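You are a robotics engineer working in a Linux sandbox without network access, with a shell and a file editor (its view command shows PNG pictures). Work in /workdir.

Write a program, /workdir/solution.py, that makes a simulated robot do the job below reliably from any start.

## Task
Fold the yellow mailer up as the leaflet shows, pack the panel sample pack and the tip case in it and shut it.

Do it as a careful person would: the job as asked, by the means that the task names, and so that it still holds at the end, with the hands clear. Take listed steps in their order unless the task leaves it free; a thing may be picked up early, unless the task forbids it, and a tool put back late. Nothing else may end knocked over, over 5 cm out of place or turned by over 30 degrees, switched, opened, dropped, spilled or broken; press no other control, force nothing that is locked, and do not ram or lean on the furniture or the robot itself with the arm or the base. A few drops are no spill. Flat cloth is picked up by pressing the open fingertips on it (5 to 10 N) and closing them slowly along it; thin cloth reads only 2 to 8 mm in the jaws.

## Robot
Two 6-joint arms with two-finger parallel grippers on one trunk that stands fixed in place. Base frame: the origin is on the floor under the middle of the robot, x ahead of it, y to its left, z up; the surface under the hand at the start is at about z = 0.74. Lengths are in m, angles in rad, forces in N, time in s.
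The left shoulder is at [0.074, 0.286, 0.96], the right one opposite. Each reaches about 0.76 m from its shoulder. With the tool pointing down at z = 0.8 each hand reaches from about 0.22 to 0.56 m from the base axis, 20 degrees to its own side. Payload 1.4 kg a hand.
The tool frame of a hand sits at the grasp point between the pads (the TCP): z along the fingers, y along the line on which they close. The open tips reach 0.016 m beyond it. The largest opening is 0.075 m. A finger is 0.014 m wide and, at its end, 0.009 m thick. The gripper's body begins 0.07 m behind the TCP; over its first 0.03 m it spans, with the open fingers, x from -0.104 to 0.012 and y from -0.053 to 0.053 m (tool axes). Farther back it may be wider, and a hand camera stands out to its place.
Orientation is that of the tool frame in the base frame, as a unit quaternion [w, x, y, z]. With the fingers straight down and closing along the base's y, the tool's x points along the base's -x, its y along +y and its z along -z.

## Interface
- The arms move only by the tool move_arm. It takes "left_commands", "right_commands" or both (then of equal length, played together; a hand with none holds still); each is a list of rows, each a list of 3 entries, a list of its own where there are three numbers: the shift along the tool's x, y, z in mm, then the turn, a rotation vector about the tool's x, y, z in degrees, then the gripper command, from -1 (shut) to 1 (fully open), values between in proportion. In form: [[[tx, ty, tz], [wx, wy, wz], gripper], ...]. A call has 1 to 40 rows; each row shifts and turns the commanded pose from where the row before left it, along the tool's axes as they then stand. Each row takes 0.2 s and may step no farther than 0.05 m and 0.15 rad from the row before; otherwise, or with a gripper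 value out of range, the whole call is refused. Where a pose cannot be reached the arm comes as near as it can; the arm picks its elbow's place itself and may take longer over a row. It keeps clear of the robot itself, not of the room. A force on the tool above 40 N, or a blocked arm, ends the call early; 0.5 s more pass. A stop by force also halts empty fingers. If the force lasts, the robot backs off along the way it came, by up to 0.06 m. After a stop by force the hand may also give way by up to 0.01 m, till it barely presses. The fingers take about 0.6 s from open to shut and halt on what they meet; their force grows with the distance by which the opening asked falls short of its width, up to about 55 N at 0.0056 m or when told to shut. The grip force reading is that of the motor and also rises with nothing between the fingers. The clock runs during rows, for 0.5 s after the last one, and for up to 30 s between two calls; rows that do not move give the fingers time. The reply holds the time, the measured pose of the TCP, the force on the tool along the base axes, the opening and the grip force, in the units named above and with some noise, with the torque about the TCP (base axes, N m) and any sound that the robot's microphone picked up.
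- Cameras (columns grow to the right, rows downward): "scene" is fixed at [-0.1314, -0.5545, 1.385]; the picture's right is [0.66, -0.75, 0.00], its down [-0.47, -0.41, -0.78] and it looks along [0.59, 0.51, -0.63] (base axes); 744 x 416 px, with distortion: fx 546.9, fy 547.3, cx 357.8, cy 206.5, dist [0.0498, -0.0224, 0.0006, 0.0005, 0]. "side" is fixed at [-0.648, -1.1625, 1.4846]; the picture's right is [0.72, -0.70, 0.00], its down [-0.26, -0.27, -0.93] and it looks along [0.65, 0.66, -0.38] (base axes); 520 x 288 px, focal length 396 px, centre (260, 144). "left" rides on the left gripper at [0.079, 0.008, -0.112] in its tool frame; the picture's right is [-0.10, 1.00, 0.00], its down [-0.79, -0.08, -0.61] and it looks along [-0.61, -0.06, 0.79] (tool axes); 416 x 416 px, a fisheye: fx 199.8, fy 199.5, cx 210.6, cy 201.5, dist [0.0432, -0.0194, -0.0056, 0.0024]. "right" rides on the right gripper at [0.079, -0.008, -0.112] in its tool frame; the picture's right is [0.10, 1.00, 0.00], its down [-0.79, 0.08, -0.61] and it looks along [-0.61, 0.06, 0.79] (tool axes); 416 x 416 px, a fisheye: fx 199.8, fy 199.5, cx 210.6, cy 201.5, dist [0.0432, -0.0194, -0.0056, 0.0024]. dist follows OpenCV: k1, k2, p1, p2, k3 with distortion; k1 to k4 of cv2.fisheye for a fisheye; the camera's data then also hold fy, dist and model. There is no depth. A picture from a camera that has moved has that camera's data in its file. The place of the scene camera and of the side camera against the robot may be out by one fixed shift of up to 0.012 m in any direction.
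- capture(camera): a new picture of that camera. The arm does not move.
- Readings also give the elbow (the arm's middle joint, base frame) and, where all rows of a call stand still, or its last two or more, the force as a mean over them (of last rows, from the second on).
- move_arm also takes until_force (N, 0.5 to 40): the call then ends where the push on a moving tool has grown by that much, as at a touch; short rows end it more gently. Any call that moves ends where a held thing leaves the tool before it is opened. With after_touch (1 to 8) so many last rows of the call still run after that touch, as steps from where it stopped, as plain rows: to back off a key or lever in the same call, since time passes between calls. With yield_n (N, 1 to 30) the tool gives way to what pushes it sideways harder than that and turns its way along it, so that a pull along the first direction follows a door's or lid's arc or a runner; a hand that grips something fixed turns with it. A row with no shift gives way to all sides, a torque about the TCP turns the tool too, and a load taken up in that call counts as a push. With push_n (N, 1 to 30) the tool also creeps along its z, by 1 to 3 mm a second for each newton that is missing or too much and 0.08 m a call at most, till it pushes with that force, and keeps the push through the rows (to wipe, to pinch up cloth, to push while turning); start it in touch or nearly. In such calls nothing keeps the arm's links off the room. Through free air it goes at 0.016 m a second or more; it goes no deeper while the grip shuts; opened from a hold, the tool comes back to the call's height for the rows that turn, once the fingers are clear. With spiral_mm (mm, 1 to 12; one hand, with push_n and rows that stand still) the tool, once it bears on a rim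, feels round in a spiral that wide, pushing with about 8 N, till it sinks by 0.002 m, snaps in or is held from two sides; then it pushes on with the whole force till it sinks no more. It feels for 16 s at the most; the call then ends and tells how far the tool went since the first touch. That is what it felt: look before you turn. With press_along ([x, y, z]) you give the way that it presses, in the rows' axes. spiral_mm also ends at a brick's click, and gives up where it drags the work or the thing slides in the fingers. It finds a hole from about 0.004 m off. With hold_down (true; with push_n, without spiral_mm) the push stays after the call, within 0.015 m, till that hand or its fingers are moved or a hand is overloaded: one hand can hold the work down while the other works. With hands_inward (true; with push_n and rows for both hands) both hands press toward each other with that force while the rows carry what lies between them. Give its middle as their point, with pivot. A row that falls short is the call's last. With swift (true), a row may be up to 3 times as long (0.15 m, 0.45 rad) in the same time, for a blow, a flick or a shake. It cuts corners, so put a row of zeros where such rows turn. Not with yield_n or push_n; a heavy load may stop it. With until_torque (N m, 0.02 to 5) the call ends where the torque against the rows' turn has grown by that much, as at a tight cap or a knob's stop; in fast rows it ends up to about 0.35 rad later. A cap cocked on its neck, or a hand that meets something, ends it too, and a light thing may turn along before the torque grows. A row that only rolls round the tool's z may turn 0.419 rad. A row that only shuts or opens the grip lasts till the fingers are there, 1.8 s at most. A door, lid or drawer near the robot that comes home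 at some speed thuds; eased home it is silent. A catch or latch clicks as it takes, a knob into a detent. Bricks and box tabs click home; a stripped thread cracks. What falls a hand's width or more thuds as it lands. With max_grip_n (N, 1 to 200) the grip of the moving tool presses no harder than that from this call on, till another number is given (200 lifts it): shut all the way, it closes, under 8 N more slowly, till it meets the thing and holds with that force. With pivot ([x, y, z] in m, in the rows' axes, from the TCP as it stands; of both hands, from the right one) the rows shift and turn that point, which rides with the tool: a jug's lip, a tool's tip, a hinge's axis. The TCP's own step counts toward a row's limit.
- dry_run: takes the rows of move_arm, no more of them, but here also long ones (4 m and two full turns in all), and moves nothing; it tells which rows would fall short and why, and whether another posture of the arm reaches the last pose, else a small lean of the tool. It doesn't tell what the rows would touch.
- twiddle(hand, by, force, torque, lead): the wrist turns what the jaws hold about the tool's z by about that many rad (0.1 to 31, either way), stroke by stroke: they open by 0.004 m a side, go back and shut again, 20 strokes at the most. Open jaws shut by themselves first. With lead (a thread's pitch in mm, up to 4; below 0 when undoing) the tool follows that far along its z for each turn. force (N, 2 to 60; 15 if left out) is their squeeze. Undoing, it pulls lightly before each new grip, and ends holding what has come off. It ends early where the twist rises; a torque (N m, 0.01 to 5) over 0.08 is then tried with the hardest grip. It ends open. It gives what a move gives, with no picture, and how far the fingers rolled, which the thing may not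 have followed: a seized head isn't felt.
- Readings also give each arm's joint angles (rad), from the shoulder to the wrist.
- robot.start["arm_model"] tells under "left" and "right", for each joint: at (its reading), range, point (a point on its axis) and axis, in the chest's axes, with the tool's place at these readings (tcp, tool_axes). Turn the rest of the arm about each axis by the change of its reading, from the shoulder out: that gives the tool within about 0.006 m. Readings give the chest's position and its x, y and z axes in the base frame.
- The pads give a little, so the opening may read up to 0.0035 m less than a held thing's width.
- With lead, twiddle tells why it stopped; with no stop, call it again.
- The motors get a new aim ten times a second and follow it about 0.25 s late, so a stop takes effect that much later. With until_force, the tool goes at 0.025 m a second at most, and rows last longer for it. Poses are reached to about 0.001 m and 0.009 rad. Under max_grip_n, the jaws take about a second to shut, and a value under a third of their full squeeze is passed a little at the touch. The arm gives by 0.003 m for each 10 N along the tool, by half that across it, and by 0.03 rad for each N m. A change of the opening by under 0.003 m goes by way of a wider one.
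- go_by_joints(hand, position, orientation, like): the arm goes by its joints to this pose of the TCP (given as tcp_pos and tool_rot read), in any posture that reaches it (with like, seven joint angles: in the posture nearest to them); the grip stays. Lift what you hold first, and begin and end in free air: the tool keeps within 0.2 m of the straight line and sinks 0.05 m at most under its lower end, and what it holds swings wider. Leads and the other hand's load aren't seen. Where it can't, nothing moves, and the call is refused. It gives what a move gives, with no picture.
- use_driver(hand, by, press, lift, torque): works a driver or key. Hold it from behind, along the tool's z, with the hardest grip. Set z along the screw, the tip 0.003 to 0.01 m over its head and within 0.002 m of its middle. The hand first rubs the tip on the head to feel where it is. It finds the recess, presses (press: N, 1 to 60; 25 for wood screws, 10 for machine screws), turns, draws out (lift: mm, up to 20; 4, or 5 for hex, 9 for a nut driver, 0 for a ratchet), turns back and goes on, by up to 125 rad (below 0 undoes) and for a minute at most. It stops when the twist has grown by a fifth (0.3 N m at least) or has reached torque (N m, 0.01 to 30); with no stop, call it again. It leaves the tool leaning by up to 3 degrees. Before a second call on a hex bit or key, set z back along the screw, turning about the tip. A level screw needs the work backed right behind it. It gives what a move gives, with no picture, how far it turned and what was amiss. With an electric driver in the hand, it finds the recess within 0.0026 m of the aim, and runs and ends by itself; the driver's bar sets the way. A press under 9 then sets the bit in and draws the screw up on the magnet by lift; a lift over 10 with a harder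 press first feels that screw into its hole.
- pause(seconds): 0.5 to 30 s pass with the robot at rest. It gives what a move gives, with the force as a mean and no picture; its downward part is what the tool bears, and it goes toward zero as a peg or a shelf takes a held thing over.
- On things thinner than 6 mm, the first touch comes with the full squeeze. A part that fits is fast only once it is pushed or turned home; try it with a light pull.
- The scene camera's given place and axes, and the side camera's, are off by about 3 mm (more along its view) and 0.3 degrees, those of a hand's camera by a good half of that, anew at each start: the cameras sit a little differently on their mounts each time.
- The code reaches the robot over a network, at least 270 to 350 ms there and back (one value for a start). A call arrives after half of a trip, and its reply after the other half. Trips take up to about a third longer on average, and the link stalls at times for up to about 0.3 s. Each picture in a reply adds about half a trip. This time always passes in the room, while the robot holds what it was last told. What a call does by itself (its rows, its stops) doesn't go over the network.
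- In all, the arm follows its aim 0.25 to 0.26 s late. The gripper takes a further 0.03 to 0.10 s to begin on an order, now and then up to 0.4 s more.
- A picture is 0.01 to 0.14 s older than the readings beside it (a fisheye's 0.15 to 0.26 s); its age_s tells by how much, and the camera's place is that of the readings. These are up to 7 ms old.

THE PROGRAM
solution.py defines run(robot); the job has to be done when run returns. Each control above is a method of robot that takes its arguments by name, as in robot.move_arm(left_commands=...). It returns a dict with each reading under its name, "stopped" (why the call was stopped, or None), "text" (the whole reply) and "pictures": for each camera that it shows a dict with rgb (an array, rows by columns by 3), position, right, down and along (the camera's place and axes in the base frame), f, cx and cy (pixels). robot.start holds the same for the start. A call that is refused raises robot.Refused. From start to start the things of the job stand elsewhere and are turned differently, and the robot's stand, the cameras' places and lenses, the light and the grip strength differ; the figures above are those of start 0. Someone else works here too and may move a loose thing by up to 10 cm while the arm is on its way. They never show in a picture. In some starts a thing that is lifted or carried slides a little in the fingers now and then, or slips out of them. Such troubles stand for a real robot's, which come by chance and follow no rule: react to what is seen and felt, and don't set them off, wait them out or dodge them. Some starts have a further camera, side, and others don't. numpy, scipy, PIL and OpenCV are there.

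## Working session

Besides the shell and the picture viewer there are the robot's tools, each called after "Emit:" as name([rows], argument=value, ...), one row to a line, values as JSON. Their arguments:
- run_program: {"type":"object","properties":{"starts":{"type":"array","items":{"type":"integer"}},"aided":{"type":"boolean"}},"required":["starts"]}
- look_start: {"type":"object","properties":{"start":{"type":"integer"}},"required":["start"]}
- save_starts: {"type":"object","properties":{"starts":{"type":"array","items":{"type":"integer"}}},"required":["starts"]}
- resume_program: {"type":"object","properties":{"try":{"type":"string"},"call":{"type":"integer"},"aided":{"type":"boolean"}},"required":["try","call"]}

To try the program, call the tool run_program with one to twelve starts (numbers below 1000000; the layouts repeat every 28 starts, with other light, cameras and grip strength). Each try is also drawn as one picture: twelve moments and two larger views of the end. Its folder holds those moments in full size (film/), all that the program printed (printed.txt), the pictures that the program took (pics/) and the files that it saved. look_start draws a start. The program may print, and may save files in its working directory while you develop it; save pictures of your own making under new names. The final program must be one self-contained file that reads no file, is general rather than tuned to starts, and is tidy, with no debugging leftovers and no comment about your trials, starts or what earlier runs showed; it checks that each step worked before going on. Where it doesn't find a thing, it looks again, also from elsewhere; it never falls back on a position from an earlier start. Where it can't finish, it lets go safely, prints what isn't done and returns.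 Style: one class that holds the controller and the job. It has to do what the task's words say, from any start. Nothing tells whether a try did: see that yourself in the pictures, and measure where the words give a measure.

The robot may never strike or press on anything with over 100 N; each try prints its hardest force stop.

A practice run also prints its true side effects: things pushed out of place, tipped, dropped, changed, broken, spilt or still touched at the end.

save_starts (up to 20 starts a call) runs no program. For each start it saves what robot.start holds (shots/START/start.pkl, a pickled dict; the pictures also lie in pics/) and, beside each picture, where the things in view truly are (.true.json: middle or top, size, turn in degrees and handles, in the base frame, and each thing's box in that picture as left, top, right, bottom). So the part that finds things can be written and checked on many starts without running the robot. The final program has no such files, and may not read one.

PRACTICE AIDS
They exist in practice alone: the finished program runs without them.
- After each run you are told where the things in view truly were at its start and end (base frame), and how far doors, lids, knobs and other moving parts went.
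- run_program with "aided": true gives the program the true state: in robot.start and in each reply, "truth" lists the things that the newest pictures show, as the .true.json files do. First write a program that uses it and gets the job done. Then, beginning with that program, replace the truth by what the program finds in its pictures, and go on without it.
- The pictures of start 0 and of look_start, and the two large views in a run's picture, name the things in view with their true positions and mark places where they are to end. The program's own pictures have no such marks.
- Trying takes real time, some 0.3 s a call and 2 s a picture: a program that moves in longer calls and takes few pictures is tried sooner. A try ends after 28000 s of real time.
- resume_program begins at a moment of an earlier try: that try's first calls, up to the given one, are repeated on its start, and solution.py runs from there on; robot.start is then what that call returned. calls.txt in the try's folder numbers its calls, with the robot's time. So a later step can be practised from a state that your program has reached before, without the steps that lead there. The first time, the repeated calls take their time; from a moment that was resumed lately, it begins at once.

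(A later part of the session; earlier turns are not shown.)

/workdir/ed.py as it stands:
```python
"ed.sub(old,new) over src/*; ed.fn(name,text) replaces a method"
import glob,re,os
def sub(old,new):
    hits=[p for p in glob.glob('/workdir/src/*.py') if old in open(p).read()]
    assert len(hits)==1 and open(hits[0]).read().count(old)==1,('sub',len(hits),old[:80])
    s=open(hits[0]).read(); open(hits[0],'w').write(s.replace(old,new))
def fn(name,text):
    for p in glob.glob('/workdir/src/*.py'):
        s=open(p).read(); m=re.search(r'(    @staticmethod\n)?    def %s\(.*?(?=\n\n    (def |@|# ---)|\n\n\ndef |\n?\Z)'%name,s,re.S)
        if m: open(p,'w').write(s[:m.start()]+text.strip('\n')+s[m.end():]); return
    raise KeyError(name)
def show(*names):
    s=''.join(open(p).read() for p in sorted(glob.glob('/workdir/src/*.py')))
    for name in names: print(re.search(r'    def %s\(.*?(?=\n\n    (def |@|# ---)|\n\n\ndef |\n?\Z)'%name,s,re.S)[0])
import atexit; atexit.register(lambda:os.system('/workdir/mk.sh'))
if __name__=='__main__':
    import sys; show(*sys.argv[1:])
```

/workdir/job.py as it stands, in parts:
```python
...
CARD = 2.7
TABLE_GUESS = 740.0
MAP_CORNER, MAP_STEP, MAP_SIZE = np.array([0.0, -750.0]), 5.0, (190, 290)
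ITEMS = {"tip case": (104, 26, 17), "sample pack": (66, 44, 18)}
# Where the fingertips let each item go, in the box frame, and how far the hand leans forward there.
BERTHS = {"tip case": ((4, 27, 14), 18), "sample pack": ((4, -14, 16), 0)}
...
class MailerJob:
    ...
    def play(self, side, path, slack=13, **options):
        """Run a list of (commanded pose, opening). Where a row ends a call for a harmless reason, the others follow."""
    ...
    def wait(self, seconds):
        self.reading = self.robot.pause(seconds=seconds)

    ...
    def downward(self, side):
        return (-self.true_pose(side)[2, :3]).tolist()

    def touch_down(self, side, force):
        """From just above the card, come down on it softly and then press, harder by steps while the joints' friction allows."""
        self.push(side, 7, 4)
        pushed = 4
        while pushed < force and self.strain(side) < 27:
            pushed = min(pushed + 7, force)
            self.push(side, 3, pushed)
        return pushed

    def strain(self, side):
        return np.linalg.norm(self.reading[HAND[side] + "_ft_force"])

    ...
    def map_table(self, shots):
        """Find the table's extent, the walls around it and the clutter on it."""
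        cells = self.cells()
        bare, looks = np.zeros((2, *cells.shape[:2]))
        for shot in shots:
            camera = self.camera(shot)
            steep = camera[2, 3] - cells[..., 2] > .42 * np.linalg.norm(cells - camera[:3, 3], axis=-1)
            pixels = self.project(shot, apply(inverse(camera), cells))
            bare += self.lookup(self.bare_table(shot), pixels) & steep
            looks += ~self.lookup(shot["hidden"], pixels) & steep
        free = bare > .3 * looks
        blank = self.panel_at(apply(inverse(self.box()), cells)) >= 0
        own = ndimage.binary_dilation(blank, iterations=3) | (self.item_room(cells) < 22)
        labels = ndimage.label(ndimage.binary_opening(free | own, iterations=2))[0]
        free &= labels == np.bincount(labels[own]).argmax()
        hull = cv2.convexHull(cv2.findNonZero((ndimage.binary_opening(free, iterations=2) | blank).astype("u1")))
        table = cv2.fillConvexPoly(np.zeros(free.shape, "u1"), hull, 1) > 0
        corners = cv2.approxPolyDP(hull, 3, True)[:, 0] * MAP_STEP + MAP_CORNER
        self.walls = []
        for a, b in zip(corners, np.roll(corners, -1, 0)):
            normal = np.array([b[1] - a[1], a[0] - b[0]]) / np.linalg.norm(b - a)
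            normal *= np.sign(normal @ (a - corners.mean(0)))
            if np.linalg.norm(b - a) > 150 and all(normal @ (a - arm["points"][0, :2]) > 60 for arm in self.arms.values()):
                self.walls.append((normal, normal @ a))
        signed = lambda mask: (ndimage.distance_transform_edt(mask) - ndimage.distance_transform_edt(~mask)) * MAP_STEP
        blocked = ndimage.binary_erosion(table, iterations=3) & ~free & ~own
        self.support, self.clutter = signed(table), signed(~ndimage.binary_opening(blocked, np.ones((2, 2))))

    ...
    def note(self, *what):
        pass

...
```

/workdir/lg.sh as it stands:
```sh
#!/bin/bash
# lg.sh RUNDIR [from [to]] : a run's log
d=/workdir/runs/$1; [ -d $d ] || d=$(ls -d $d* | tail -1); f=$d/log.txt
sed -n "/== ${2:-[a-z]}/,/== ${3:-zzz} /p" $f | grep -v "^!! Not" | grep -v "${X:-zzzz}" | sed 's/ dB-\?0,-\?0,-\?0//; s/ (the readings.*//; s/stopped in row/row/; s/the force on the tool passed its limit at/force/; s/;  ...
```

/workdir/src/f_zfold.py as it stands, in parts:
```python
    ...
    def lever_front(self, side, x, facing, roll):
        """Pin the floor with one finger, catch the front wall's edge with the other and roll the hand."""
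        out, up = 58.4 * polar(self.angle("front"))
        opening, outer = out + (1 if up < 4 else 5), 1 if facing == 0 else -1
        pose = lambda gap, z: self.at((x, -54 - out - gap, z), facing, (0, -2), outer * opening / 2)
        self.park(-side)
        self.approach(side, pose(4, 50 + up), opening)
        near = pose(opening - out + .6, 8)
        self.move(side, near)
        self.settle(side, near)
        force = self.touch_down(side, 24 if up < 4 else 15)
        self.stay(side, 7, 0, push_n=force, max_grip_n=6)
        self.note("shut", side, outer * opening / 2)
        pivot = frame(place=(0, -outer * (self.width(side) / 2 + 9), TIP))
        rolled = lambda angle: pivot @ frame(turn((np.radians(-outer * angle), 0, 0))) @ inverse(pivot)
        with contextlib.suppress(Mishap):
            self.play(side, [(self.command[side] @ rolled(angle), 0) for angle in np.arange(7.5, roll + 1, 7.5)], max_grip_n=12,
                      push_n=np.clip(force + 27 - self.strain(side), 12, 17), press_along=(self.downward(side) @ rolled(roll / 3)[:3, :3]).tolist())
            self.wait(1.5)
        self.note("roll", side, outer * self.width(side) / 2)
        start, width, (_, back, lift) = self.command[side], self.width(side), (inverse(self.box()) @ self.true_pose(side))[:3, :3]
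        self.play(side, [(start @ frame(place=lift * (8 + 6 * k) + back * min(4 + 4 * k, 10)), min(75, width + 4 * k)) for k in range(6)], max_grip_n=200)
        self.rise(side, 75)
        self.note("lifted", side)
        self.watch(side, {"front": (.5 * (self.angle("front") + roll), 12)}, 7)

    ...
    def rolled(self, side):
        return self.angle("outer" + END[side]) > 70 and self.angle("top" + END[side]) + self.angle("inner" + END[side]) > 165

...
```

```bash
cd /workdir; cat > e_.py <<'E'
from ed import *
s=open('src/f_zfold.py').read()
a=s.index("        with contextlib.suppress(Mishap):\n            self.play(side, [(self.command[side] @ rolled"); b=s.index('        self.note("roll", side')
sub(s[a:b],'''        pace, most = ((5, 17), (2.5, 12), (1.5, 9))[min(self.tried["stiff"], 2)]
        force = np.clip(force + 27 - self.strain(side), 9, most)
        try:
            self.play(side, [(self.command[side] @ rolled(angle), 0) for angle in np.arange(pace, roll + 1, pace)], push_n=force,
                      max_grip_n=min(force, 12 if up < 15 else 7), press_along=(self.downward(side) @ rolled(roll / 3)[:3, :3]).tolist())
            self.wait(1.5)
        except Mishap:
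            self.tried["stiff"] += 1
''')
sub("while pushed < force and self.strain(side) < 27:","while pushed < force and self.strain(side) < 23:")
sub("self.walls.append((normal, normal @ a))","self.walls.append((normal, normal @ a + WALL_GAP * (normal[1] > .5)))")
sub("TABLE_GUESS = 740.0\n","TABLE_GUESS = 740.0\n# The wall on the left stands at least this far beyond the bench's edge.\nWALL_GAP = 26.0\n")
E
python3 e_.py; L(){ ./lg.sh 089_start$1 $2 $3 | sed 's/ g[0-9]* #/ #/; s/ (right hand)//; s/ (left hand)//; s/ right True row [0-9]* (/ R /; s/ left True row [0-9]* (/ L /' | cut -c1-${4:-95}; }; echo "-- 1"; L 1 fbw ffw | grep -v "^swing\|^stage\|^picked\|^down" | head -14; L 1 ftf flw2; echo "-- 2"; L 2 fbw end | grep -v "^picked\|^down"; echo "-- 3"; L 3 fbw end| grep -v "^picked\|^down" | head -20; echo "-- 23"; L 23 fbw end| grep -v "^picked\|^down"
```

```text
-- 1
== fbw call 113 t 241 w 296
  STOP#127 row 15: force 47 N
!! row 15: force 47 N
  SHORT#128 R row 7: joint 4 at its end; short by 0.012 m and 0.0 rad)
== fbw2 call 132 t 294 w 356
astride w16.5 #155 -63,-57,22 ln0,1 F-4,-4,2 dB2,8,-2 F=69
front w2.9 #159 -63,-48,23 ln0,-2 F2,0,8 dB2,8,-2 F=87 fe+=-23
   see#160 watch  fe+-0/-23 
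   see#162 watch  fe-1/-26 fe+-0/-52 
placed w11.7 #162 -63,-55,25 ln6,7 F-8,-13,14 dB-1,-6,-2 o+=3 fe-=-26 F=94 fe+=-52
   see#164 watch wrong0.08 [(980, 0.283), (1212, 0.085)] fe-1/-63 F90/102 fe+-0/-54 [-14. -19. 
placed w26.0 #164 -53,-30,28 ln3,11 F-12,-15,12 dB22,-9,-20 tilt2 be+=2 fe-=-63 F=102
   see#166 watch wrong0.15 [(244, 0.465), (750, 0.147)] fe+-0/-28 [-7.  6. 20.]
placed w2.4 #166 -60,-76,35 ln-2,7 F0,-1,2 dB-9,-2,20 tilt7 B=4 o+=1 fe-=-4 be-=3 w-=3 F=92 fe+
== ftf call 508 t 1157 w 1492
placed w8.8 #511 -83,-10,34 ln2,-33 F-4,-2,2 
room tuck 23 [ 363. -112.  740.  -88.] #511 
   see#514 watch wrong0.06 [(510, 0.061), (506, 0.061), (485, 0.061)]  
lid w2.1 #520 -64,64,109 ln-66,6 F-2,-3,0 dB-2,-3,-0 
tuck w0.3 #537 17,57,174 ln19,-35 F2,5,12 dB-3,-11,-3 tuck=47
reached 88 #537 dB-3,-11,-3 
   see#543 watch wrong0.06 [(214, 0.056), (209, 0.053), (188, 0.053)] tuck33/24 t+84/90 
 end #543 tuck=24
== ftf2 call 543 t 1227 w 1578
room tuck 21 [ 348. -114.  740.  -93.] #543 
   see#546 watch  tuck33/24 t+83/90 
lid w2.1 #549 -63,65,111 ln-66,8 F-1,-2,1 dB-3,-2,-0 lid=-4 tuck=20
   see#551 watch wrong0.07 [(329, 0.065), (326, 0.062)] tuck33/20 t+83/90 
tuck w0.3 #566 14,57,174 ln19,-34 F2,4,12 dB-2,-9,-3 lid=-2 tuck=45
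reached 88 #566 dB-2,-9,-3 
   see#569 watch  t+83/90 
   see#572 watch  t+82/90 
 end #572 tuck=20
== ftf3 call 572 t 1278 w 1642
room tuck 22 [ 338. -113.  740.  -96.] #572 
   see#575 watch wrong0.01  t+81/90 
lid w2.4 #579 -63,65,109 ln-66,9 F1,0,0 dB-3,-4,-1 lid=-4
   see#581 watch  t+81/90 
tuck w0.3 #595 13,59,175 ln20,-34 F3,6,13 dB-2,-8,-2 tuck=47
reached 87 #595 dB-2,-8,-2 
   see#598 watch  t+81/90 
   see#601 watch wrong0.03  t+81/90 
 end #601 lid=-1 tuck=21
== ftf4 call 601 t 1330 w 1701
room tuck 21 [ 331. -110.  740.  -97.] #601 
   see#604 watch wrong0.01  t+80/90 
lid w2.3 #608 -63,66,108 ln-66,9 F0,3,0 lid=-3
   see#610 watch  t+80/90 
tuck w0.3 #622 19,38,163 ln18,-29 F-1,5,5 dB-1,-6,-2 tuck=108
reached 108 #622 dB-1,-6,-2 
   see#625 watch  tuck84/90 t+80/90 
   see#628 watch wrong0.03  lid-5/1 tuck83/61 t+80/90 
 end #628 dB-3,-2,1 lid=1 tuck=61
== flw call 628 t 1378 w 1758
room last wing -38 [ 325. -110.  740. -100.] #628 dB-3,-2,1 
!! the wall is out of the right hand's reach.
   see#630 watch wrong0.05 [(149, 0.05), (144, 0.05), (123, 0.05)] tuck82/61 t+80/90 
   see#633 watch  tuck71/61 t+80/90 
   see#636 achieve  t+80/90 
== flw2 call 636 t 1396 w 1773
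-- 2
== fbw call 121 t 261 w 340
stage sample pack 33 [ 230. -480.] #121 
!! the sample pack has moved.
  SHORT#124 R row 5: joint 4 at its end; short by 0.005 m and 0.0 rad)
  SHORT#125 R row 1: joint 4 at its end; short by 0.02 m and 0.052 rad)
== fbw2 call 128 t 281 w 369
stage tip case 31 [ 245. -480.] #128 
!! the tip case has moved.
== fbw3 call 135 t 301 w 399
stage sample pack 32 [ 230. -480.] #135 
!! the right arm has no room.
== fbw4 call 153 t 347 w 449
!! the right arm has no room.
== end call 157 t 367 w 469 rss 225
-- 3
== fbw call 99 t 210 w 267
nudged w0.1 #106 84,199,0 ln-6,-15 F3,7,5 dB-13,-10,-1 
stage sample pack 17 [425.  15.] #109 
astride w3.7 #128 52,-54,17 ln0,1 F3,-3,1 dB1,-1,0 tilt2 F=89
front w2.4 #132 51,-54,19 ln0,1 F-1,1,0 tilt2 
   see#133 watch  F98/89 
   see#135 watch wrong0.10 [(1086, 0.103), (1099, 0.103)] F98/90 [-6. -7. -3.]
placed w10.4 #135 53,-58,22 ln-4,0 F12,1,7 dB9,-3,-3 tilt4 B=2 o-=3
stage sample pack 32 [ 395. -480.] #135 dB9,-3,-3 tilt4 
upright front w2.1 #156 -37,-56,26 ln-27,-6 F-3,-4,2 F=83
   see#159 watch wrong0.10 [(507, 0.176), (564, 0.105)] F84/77 [-51.  36. -19.]
placed w5.2 #159 -94,-89,30 ln-32,-4 F9,0,-1 dB-34,-52,-19 tilt3 F=77
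   see#161 watch wrong0.11 [(440, 0.167), (487, 0.113)] F84/73 [-48.  31. -20.]
placed w10.6 #161 -93,-87,38 ln-31,-6 F5,-2,1 dB-30,-49,-20 tilt3 F=73
room book -21 [ 308. -237.  741.  -91.] #161 dB-30,-49,-20 tilt3 
   see#164 watch  F84/66 
  SHORT#166 R row 21: the arm would meet the robot's body; short by 0.022 m and 0.0 rad)
  SHORT#169 R row 1: the arm would meet the robot's body; short by 0.005 m and 0.0 rad)
  SHORT#170 R row 1: the arm would meet the robot's body; short by 0.015 m and 0.0 rad)
!! the right arm fell short.
-- 23
== fbw call 113 t 238 w 297
stage sample pack 43 [ 365. -480.] #113 
stage tip case 40 [ 275. -480.] #128 
!! the tip case has moved.
== fbw2 call 135 t 292 w 361
stage tip case 40 [ 275. -480.] #135 
!! the tip case has moved.
== fbw3 call 142 t 314 w 392
stage tip case 40 [ 275. -480.] #142 
astride w18.7 #162 62,-65,27 ln0,3 F5,-6,10 dB0,15,1 F=50
front w3.3 #166 59,-41,25 ln1,-4 F0,2,11 dB0,15,1 F=85
   see#169 watch  F90/80 
placed w3.4 #169 57,-58,19 ln-5,-9 F4,1,11 F=80
placed w2.8 #171 56,-56,18 ln-3,-5 F3,-1,10 F=85
room book -7 [ 281. -108.  743.  -60.] #171 
!! the front is out of the right hand's reach.
== fbw4 call 177 t 400 w 502
astride w3.4 #184 62,-52,17 ln0,0 F0,0,0 dB1,1,0 tilt2 F=87
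front w2.3 #188 62,-51,18 ln0,-1 F0,3,-1 dB-0,1,0 tilt2 B=2
placed w2.3 #191 60,-56,20 ln0,-1 F0,0,2 dB-3,-2,1 tilt4 
room book -5 [ 301. -124.  743.  -59.] #191 dB-3,-2,1 tilt4 
!! the front is out of the right hand's reach.
  SHORT#198 R row 4: joint 4 at its end; short by 0.009 m and 0.0 rad)
  SHORT#199 R row 1: joint 4 at its end; short by 0.019 m and 0.0 rad)
== end call 200 t 455 w 563 rss 239
```

```bash
cd /workdir; cat mont.py; for k in 1 3 4 9; do ls runs/089_start$k/pics | grep scene | sed 's/_scene.png//' | grep -v json | tr '\n' ' ' | cut -c1-150; echo; done; L(){ ./lg.sh 089_start$1 $2 $3 | sed 's/ g[0-9]* #/ #/; s/ (right hand)//; s/ (left hand)//; s/ right True row [0-9]* (/ R /; s/ left True row [0-9]* (/ L /' | cut -c1-${4:-95}; }; L 4 fbw end | grep -v "^picked\|^down" | head -12
```

```text
"montage of a run's pictures: mont.py RUN n1 n2 .. (call numbers); scene pictures are cropped round the box"
import sys,glob,json,cv2,numpy as np
d=glob.glob(f'/workdir/runs/{sys.argv[1]}*')[0]; fs=sorted(glob.glob(d+'/pics/*.png')); T=[]
for a in sys.argv[2:]:
    f=glob.glob(d+f'/film/{a[1:]}*')[0] if a[0]=='f' else min(fs,key=lambda f:abs(int(f.split('/')[-1].split('_')[0])-int(a)))
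    im=cv2.imread(f)
    if im.shape[1]>im.shape[0]:
        y=(np.minimum(im[...,2],im[...,1]).astype(int)-im[...,0]>50); y[:,int(.62*im.shape[1]):]=0; r,c=np.nonzero(y); S=int(im.shape[0]*.62)
        r0=int(np.clip(np.median(r)-S*.58,0,im.shape[0]-S)); c0=int(np.clip(np.median(c)-S/2,0,im.shape[1]-S)); im=im[r0:r0+S,c0:c0+S]
    im=cv2.resize(im,(340,340),interpolation=cv2.INTER_CUBIC); cv2.putText(im,f.split('/')[-1][:9],(4,14),0,.5,(0,0,255),1); T.append(im)
n=min(4,len(T)); T+=[0*T[0]]*(-len(T)%n)
cv2.imwrite('/workdir/v/m.png',np.vstack([np.hstack(T[i:i+n]) for i in range(0,len(T),n)]))
000 060 077 080 094 097 112 115 131 134 188 210 230 247 265 300 320 330 340 362 372 382 400 406 419 424 436 464 469 481 541 545 561 578 590 607 620 63

000 047 082 085 099 102 115 118 127 156 

000 061 079 082 096 099 115 118 132 135 165 182 200 

000 060 078 081 097 100 109 128 131 142 160 163 176 179 189 275 292 297 

== fbw call 113 t 228 w 310
stage sample pack 39 [ 590. -300.] #113 
astride w2.9 #134 -61,-51,26 ln0,-1 F-2,-3,7 dB1,4,1 F=89 B=2
front w2.5 #138 -62,-55,19 ln0,0 F1,1,2 B=0
placed w2.5 #141 -63,-55,19 ln0,0 F2,-2,3 
room book -2 [ 313.  134.  744. -115.] #141 
astride w2.0 #150 -51,-56,18 ln0,1 F0,0,1 dB-1,-4,0 tilt2 
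front w2.2 #154 -50,-56,20 ln0,1 F-1,-5,1 dB-1,-3,0 tilt4 B=3
pinned w0.0 #165 58,98,1 ln40,19 F11,2,19 dB-2,-0,-0 tilt4 
swing106 w2.2 #166 -53,77,126 ln0,15 F0,-9,-3 dB-1,63,-0 tilt100 F=5 B=92 lid=8
left w2.2 #169 -53,74,118 ln0,15 F0,-1,6 dB-1,62,-0 tilt98 F=8 B=97 lid=2
swing128 w2.2 #171 -52,122,99 ln0,13 F-1,-7,3 dB-1,87,-0 tilt127 F=-24 B=125
```

```bash
cd /workdir && ls && wc -l src/* && cat mk.sh && cat hx.py && cat solution.py
```

```text
__pycache__
cal.pkl
cal1.py
cal2.py
cal3.py
cal4.py
cal6.pkl
cal_033_start18.pkl
cal_033_start9.pkl
cam.py
chk.py
d1.py
d2.py
d3.py
d4.py
d5.py
d6.py
d7.py
design.py
dev.py
dg.py
e1.py
e_.py
ed.py
flat.py
g3.py
geo.py
guard.py
guard2.py
hand.py
handv.py
hx.py
job.py
last.sh
lay.py
lg.sh
lib0.py
m1.py
m2.py
m3.py
m4.py
m5.py
m6.py
mask1.py
mk.sh
mock.py
mont.py
mv.py
old
old_close.txt
ov.py
pe.py
pe2.py
pics
prof.sh
q.py
r1.py
r2.py
r3.py
runs
shots
solution.py
src
start0
sv.py
t1.py
t2.py
t3.py
t4.py
t5.py
t6.py
t7.py
tmpl.py
tmpl2.py
tt.sh
v
   214 src/a_head.py
   106 src/b_kin.py
    78 src/c_card.py
   290 src/d_cam.py
   177 src/e_move.py
   292 src/e_plan.py
   311 src/f_hold.py
   375 src/f_zfold.py
   179 src/g_pack.py
    70 src/z_tail.py
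  2092 total
#!/bin/bash
cat /workdir/src/*.py > /workdir/job.py
"dev harness"
import resource,sys,pickle,glob,copy,types,os,ctypes,time
T0=time.time(); _c=ctypes.CDLL("libc.so.6"); _c.mallopt(-1,48<<20); _c.mallopt(-3,16<<20)
sys.path.insert(0,'/workdir')
from job import *
cv2.setNumThreads(1)
np.set_printoptions(suppress=True,precision=1,linewidth=200)
NAME={'front wall':'front','back wall':'back','lid':'lid','tuck flap':'tuck'}
for s_,e_ in (('left','-'),('right','+')):
    for a_,b_ in {'front ear':'front ear','back ear':'back ear','outer wall':'outer','wall top':'top','inner wall':'inner','lid wing':'wing'}.items(): NAME[s_+' '+a_]=b_+e_
SH=lambda n:n.replace('front ear','fe').replace('back ear','be').replace('front','F').replace('back','B').replace('outer','o').replace('inner','i').replace('top','t').replace('wing','w')
def marks(path):
    f=open(path+'/marks.pkl','rb'); o={}
    try:
        while 1: o.update(pickle.load(f))
    except EOFError: pass
    for m in o.values():
        for k in ('clutter','support'): m['d'][k]=m['d'][k].astype(float)
    return o
class Spy:
    def __init__(s,robot,n0=0):
        s.robot=robot; s.start=robot.start; s.Refused=robot.Refused; s.n=n0; s.ang={}; s.things={}; s.fresh=set(); s.see(robot.start)
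    def see(s,r):
        if 'truth' not in r: return
        s.fresh=set()
        for t in r['truth']:
            s.things[t['name']]=t
            if 'now' in t and t['name'][14:] in NAME: s.ang[NAME[t['name'][14:]]]=t['now']; s.fresh.add(NAME[t['name'][14:]])
    def __getattr__(s,k):
        f=getattr(s.robot,k)
        def g(**kw):
            r=f(**kw); s.n+=1; s.see(r)
            if k!='dry_run':
                if r.get('stopped') and 'until_force' not in kw: print('  STOP#%d'%s.n,r['stopped'][:110])
                for a,b in r.items():
                    if 'out of reach' in a: print('  SHORT#%d'%s.n,a[:5],'short by' in r['text'],str(b)[-110:])
                for m in re.findall(r'[^\n]*(?:click|thud|crack|sound)[^\n]*',r.get('text','')): print('  #%d'%s.n,m[:90])
            return r
        return g
LOG=open('log.txt','w',buffering=1) if os.path.basename(os.path.dirname(os.getcwd()))=='runs' else sys.stdout
def print(*a): LOG.write(' '.join(map(str,a))+'\n')
import job,builtins,traceback,time
job.print=lambda *a:(print('!!',*a),builtins.print(str(a[0])[:90]))
class Dev(MailerJob):
    oracle=0; quiet=0; hush=(); cap=2300; tried=Counter()
    def __init__(s,robot,run=None,mark=None):
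        s.shots=[]; s.marks={}; s.gauge=np.zeros(4)
        if run is None: super().__init__(Spy(robot)); return
        s.marks=marks(f'/workdir/runs/{run}'); m=copy.deepcopy(s.marks[mark]); s.marks={k:v for k,v in s.marks.items() if v['n']<=m['n']}
        s.__dict__.update(m['d']); s.robot=Spy(robot,m['n']); s.robot.ang={**m['ang'],**s.robot.ang}; s.robot.things={**m['things'],**s.robot.things}
        if 't' in robot.start: s.reading=robot.start
        s.build_card_model()
    def core(s): return {k:v for k,v in s.__dict__.items() if k not in ('robot','shots','marks','panel_map','oracle','quiet')}
    def mark(s,name):
        d=s.core(); d['reading']={k:v for k,v in s.reading.items() if k!='pictures'}
        d['clutter']=d['clutter'].astype('f2'); d['support']=d['support'].astype('f2'); d['mounts']={k:v[-8:] for k,v in d['mounts'].items()}
        with open('marks.pkl','ab') as f: pickle.dump({name:dict(d=d,n=s.robot.n,ang=s.robot.ang,things=s.robot.things)},f)
        print(f'== {name} call {s.robot.n} t {s.reading["t"]:.0f} cpu {time.process_time():.0f} wall {time.time()-T0:.0f}'+(f' rss {resource.getrusage(0).ru_maxrss>>10}' if name=='end' else ''))
    def save(s): pass
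    def make_shot(s,side,p):
        with open('shots.pkl','ab') as f: pickle.dump(dict(side=side,p=p,reading={k:v for k,v in s.reading.items() if k not in('pictures','truth')},state=s.state.copy(),cov=s.cov.copy(),ang=dict(s.robot.ang),fresh=set(s.robot.fresh),things=dict(s.robot.things),n=s.robot.n,arms=s.arms,mounts={k:v[-8:] for k,v in s.mounts.items()},holding=dict(s.holding),items=dict(s.items),sizes=dict(s.sizes),gauge=s.gauge,by=[f.name for f in traceback.extract_stack()[-7:-2]]),f)
        return super().make_shot(side,p)
    def truebox(s):
        t=s.robot.things['yellow mailer']; return np.array([t['centre'][0]*1000,t['centre'][1]*1000,740,t['yaw']])
    def tell(s,tag='',side=None,across=0):
        o=f'{tag} #{s.robot.n}'
        if side:
            z=(inverse(s.box())@s.true_pose(side))[:3,2]; f=lambda v:','.join('%.0f'%(x+0.) for x in np.round(v)+0.)
            o+=f" {f(s.where(side,across))} ln{f(np.degrees(np.arctan2(-z[:2],-z[2])))} F{f(s.box()[:3,:3].T@np.array(s.reading[HAND[side]+'_ft_force']))}"
        if 'yellow mailer' in s.robot.things:
            b=s.truebox(); d=b-s.state[BOX]-s.gauge; d[3]=wrap(d[3]); d[:2]=s.box()[:2,:2].T@d[:2]; tl=s.robot.things['yellow mailer']['tilt']
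            if np.abs(d[[0,1,3]]).max()>2.5 or tl>1: o+=' dB%.0f,%.0f,%.0f'%tuple(d[[0,1,3]])+(f' tilt{tl}' if tl>1 else '')
            o+=' '+' '.join(f'{SH(k).replace(" ","")}={v:.0f}' for k,v in s.robot.ang.items() if abs(v-getattr(s,'told',{}).get(k,0))>=2)
            s.told={k:v if abs(v-getattr(s,'told',{}).get(k,0))>=2 else getattr(s,'told',{}).get(k,0) for k,v in s.robot.ang.items()}
        print(o)
    def note(s,tag='',side=None,across=0):
        if side: tag+=' w%.1f g%.0f'%(s.width(side),s.reading[HAND[side]+'_grasp_force'])
        if side and not s.quiet and tag.split()[0] not in s.hush: s.robot.capture(camera='scene')
        s.tell(tag,side,across)
    def match(s,shot,touched=()):
        w=super().match(shot,touched)
        if 'truth' in s.robot.start or s.robot.things:
            fresh=s.robot.fresh; e=' '.join(f'{SH(k).replace(" ","")}{s.angle(k):.0f}/{v:.0f}' for k,v in s.robot.ang.items() if k in fresh and abs(v-s.angle(k))>6)
            b=s.truebox()-s.state[BOX]-s.gauge; b[3]=wrap(b[3]); big=np.abs(b[[0,1,3]]).max()>6
            if e or big or w>.05: print(f'   see#{s.robot.n} {traceback.extract_stack()[-4].name} wrong{w:.2f} {s.why if w>.05 or big else ""} {e}',b[[0,1,3]].round() if big else '')
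        elif w>.05: print(f'   see#{s.robot.n} wrong{w:.2f} {s.why}')
        return w
    def look(s,side,touched=()):
        if not s.oracle: return super().look(side,touched)
        s.snap(side); s.truth(); return 0
    def truth(s):
        "set the estimate from the truth"
        s.robot.capture(camera='scene'); b=s.truebox()-s.gauge; b[3]=s.state[BOX][3]+wrap(b[3]-s.state[BOX][3])
        for i,sp in ((0,.7),(1,.7),(3,.5)): s.loosen(BOX.start+i,sp,b[i])
        for n,a in s.robot.ang.items(): s.expect(n,a,1)
    def explore(s):
        super().explore()
        if 'yellow mailer' in s.robot.things:
            s.robot.capture(camera='scene'); s.gauge=s.truebox()-s.state[BOX]; s.gauge[3]=wrap(s.gauge[3]); print('gauge',s.gauge,'box',s.state[BOX],{k:v[:2,3] for k,v in s.items.items()})
    def achieve(s,what,done,action,tries=None):
        key=''.join(w[0] for w in what.split() if w!='the')+{'left':'','right':''}.get('','')
        if s.past:
            if key==s.past: s.past=None
            else: return True
        s.mark(key); c=[0]
        def act():
            c[0]+=1
            if time.time()-T0>s.cap: raise TimeoutError
            if c[0]>1: s.mark(key+str(c[0]))
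            action(); s.tell(' end')
        ok=super().achieve(what,done,act,s.tries.get(key,s.tries['']))
        s.summary+=f' {key}:{c[0]}'
        return ok and key!=s.until
    def go(s,start=None,until=None,tries=3,**more):
        s.past=start and start.rstrip('0123456789'); s.until=until; s.tries={'':tries,'rfw':12,**more}; s.summary=''
        try: s.run()
        except TimeoutError: builtins.print('cap')
        except Exception: builtins.print(traceback.format_exc()[-600:]); print(traceback.format_exc())
        finally: s.mark('end'); s.save(); builtins.print(s.summary)
import sys; sys.path.insert(0,'/workdir')
from hx import *
class P(Dev):
    def explore(s):
        super().explore()
        n,o=max(s.walls,key=lambda w:w[0][1]); t=np.array([-n[1],n[0]])
        if not(s.state[BOX][0]>405 and s.state[BOX][1]<20): return
        try:
            s.park(1); w=s.walls; s.walls=[x for x in w if x[0][1]<.3]
            for along in (-40,40):
                c=s.items['tip case'][:2,3]; p=c+n*(o-n@c)+t*along; best=None
                for f in range(0,360,15):
                    a,b=[tool((*(p+n*k),800),f,-n*42) for k in(-40,45)]; e=min(s.ease(-1,a),s.ease(-1,b),(apply(b,(0,0,TIP))[:2]@n-(apply(b,np.vstack(s.hand_parts(-1,0)[1:]))[:,:2]@n).max())+30)
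                    if best is None or e>best[0]: best=e,a,b
                s.travel(-1,raised(best[1],60),0); s.move(-1,best[1]); s.rebase(-1)
                for k in range(1,15):
                    s.move(-1,blend(best[1],best[2],k/14)); d=(apply(s.true_pose(-1),np.vstack(s.hand_parts(-1,0)))[:,:2]@n).max()-o
                    f=np.array(s.reading['left_ft_force'])[:2]@n
                    print('probe',round(best[0]),k,round(d,1),round(f,1))
                    if k>3 and (apply(blend(best[1],best[2],k/14),(0,0,TIP))-apply(s.true_pose(-1),(0,0,TIP)))[:2]@n>17: break
                s.snap(-1); s.move(-1,best[1],raised(best[1],60))
        except Mishap as m: print('probe',m)
        s.walls=w; print('wall',n,o)
def run(robot):
    d=P(robot); d.hush=('swing106','swing112','swing134','swing140','swing144','swing92','swing55','swing30','swing6','shut','left','pinned','placed','raised','upright','picked','down','wall','astride'); d.go(tries=4)
```

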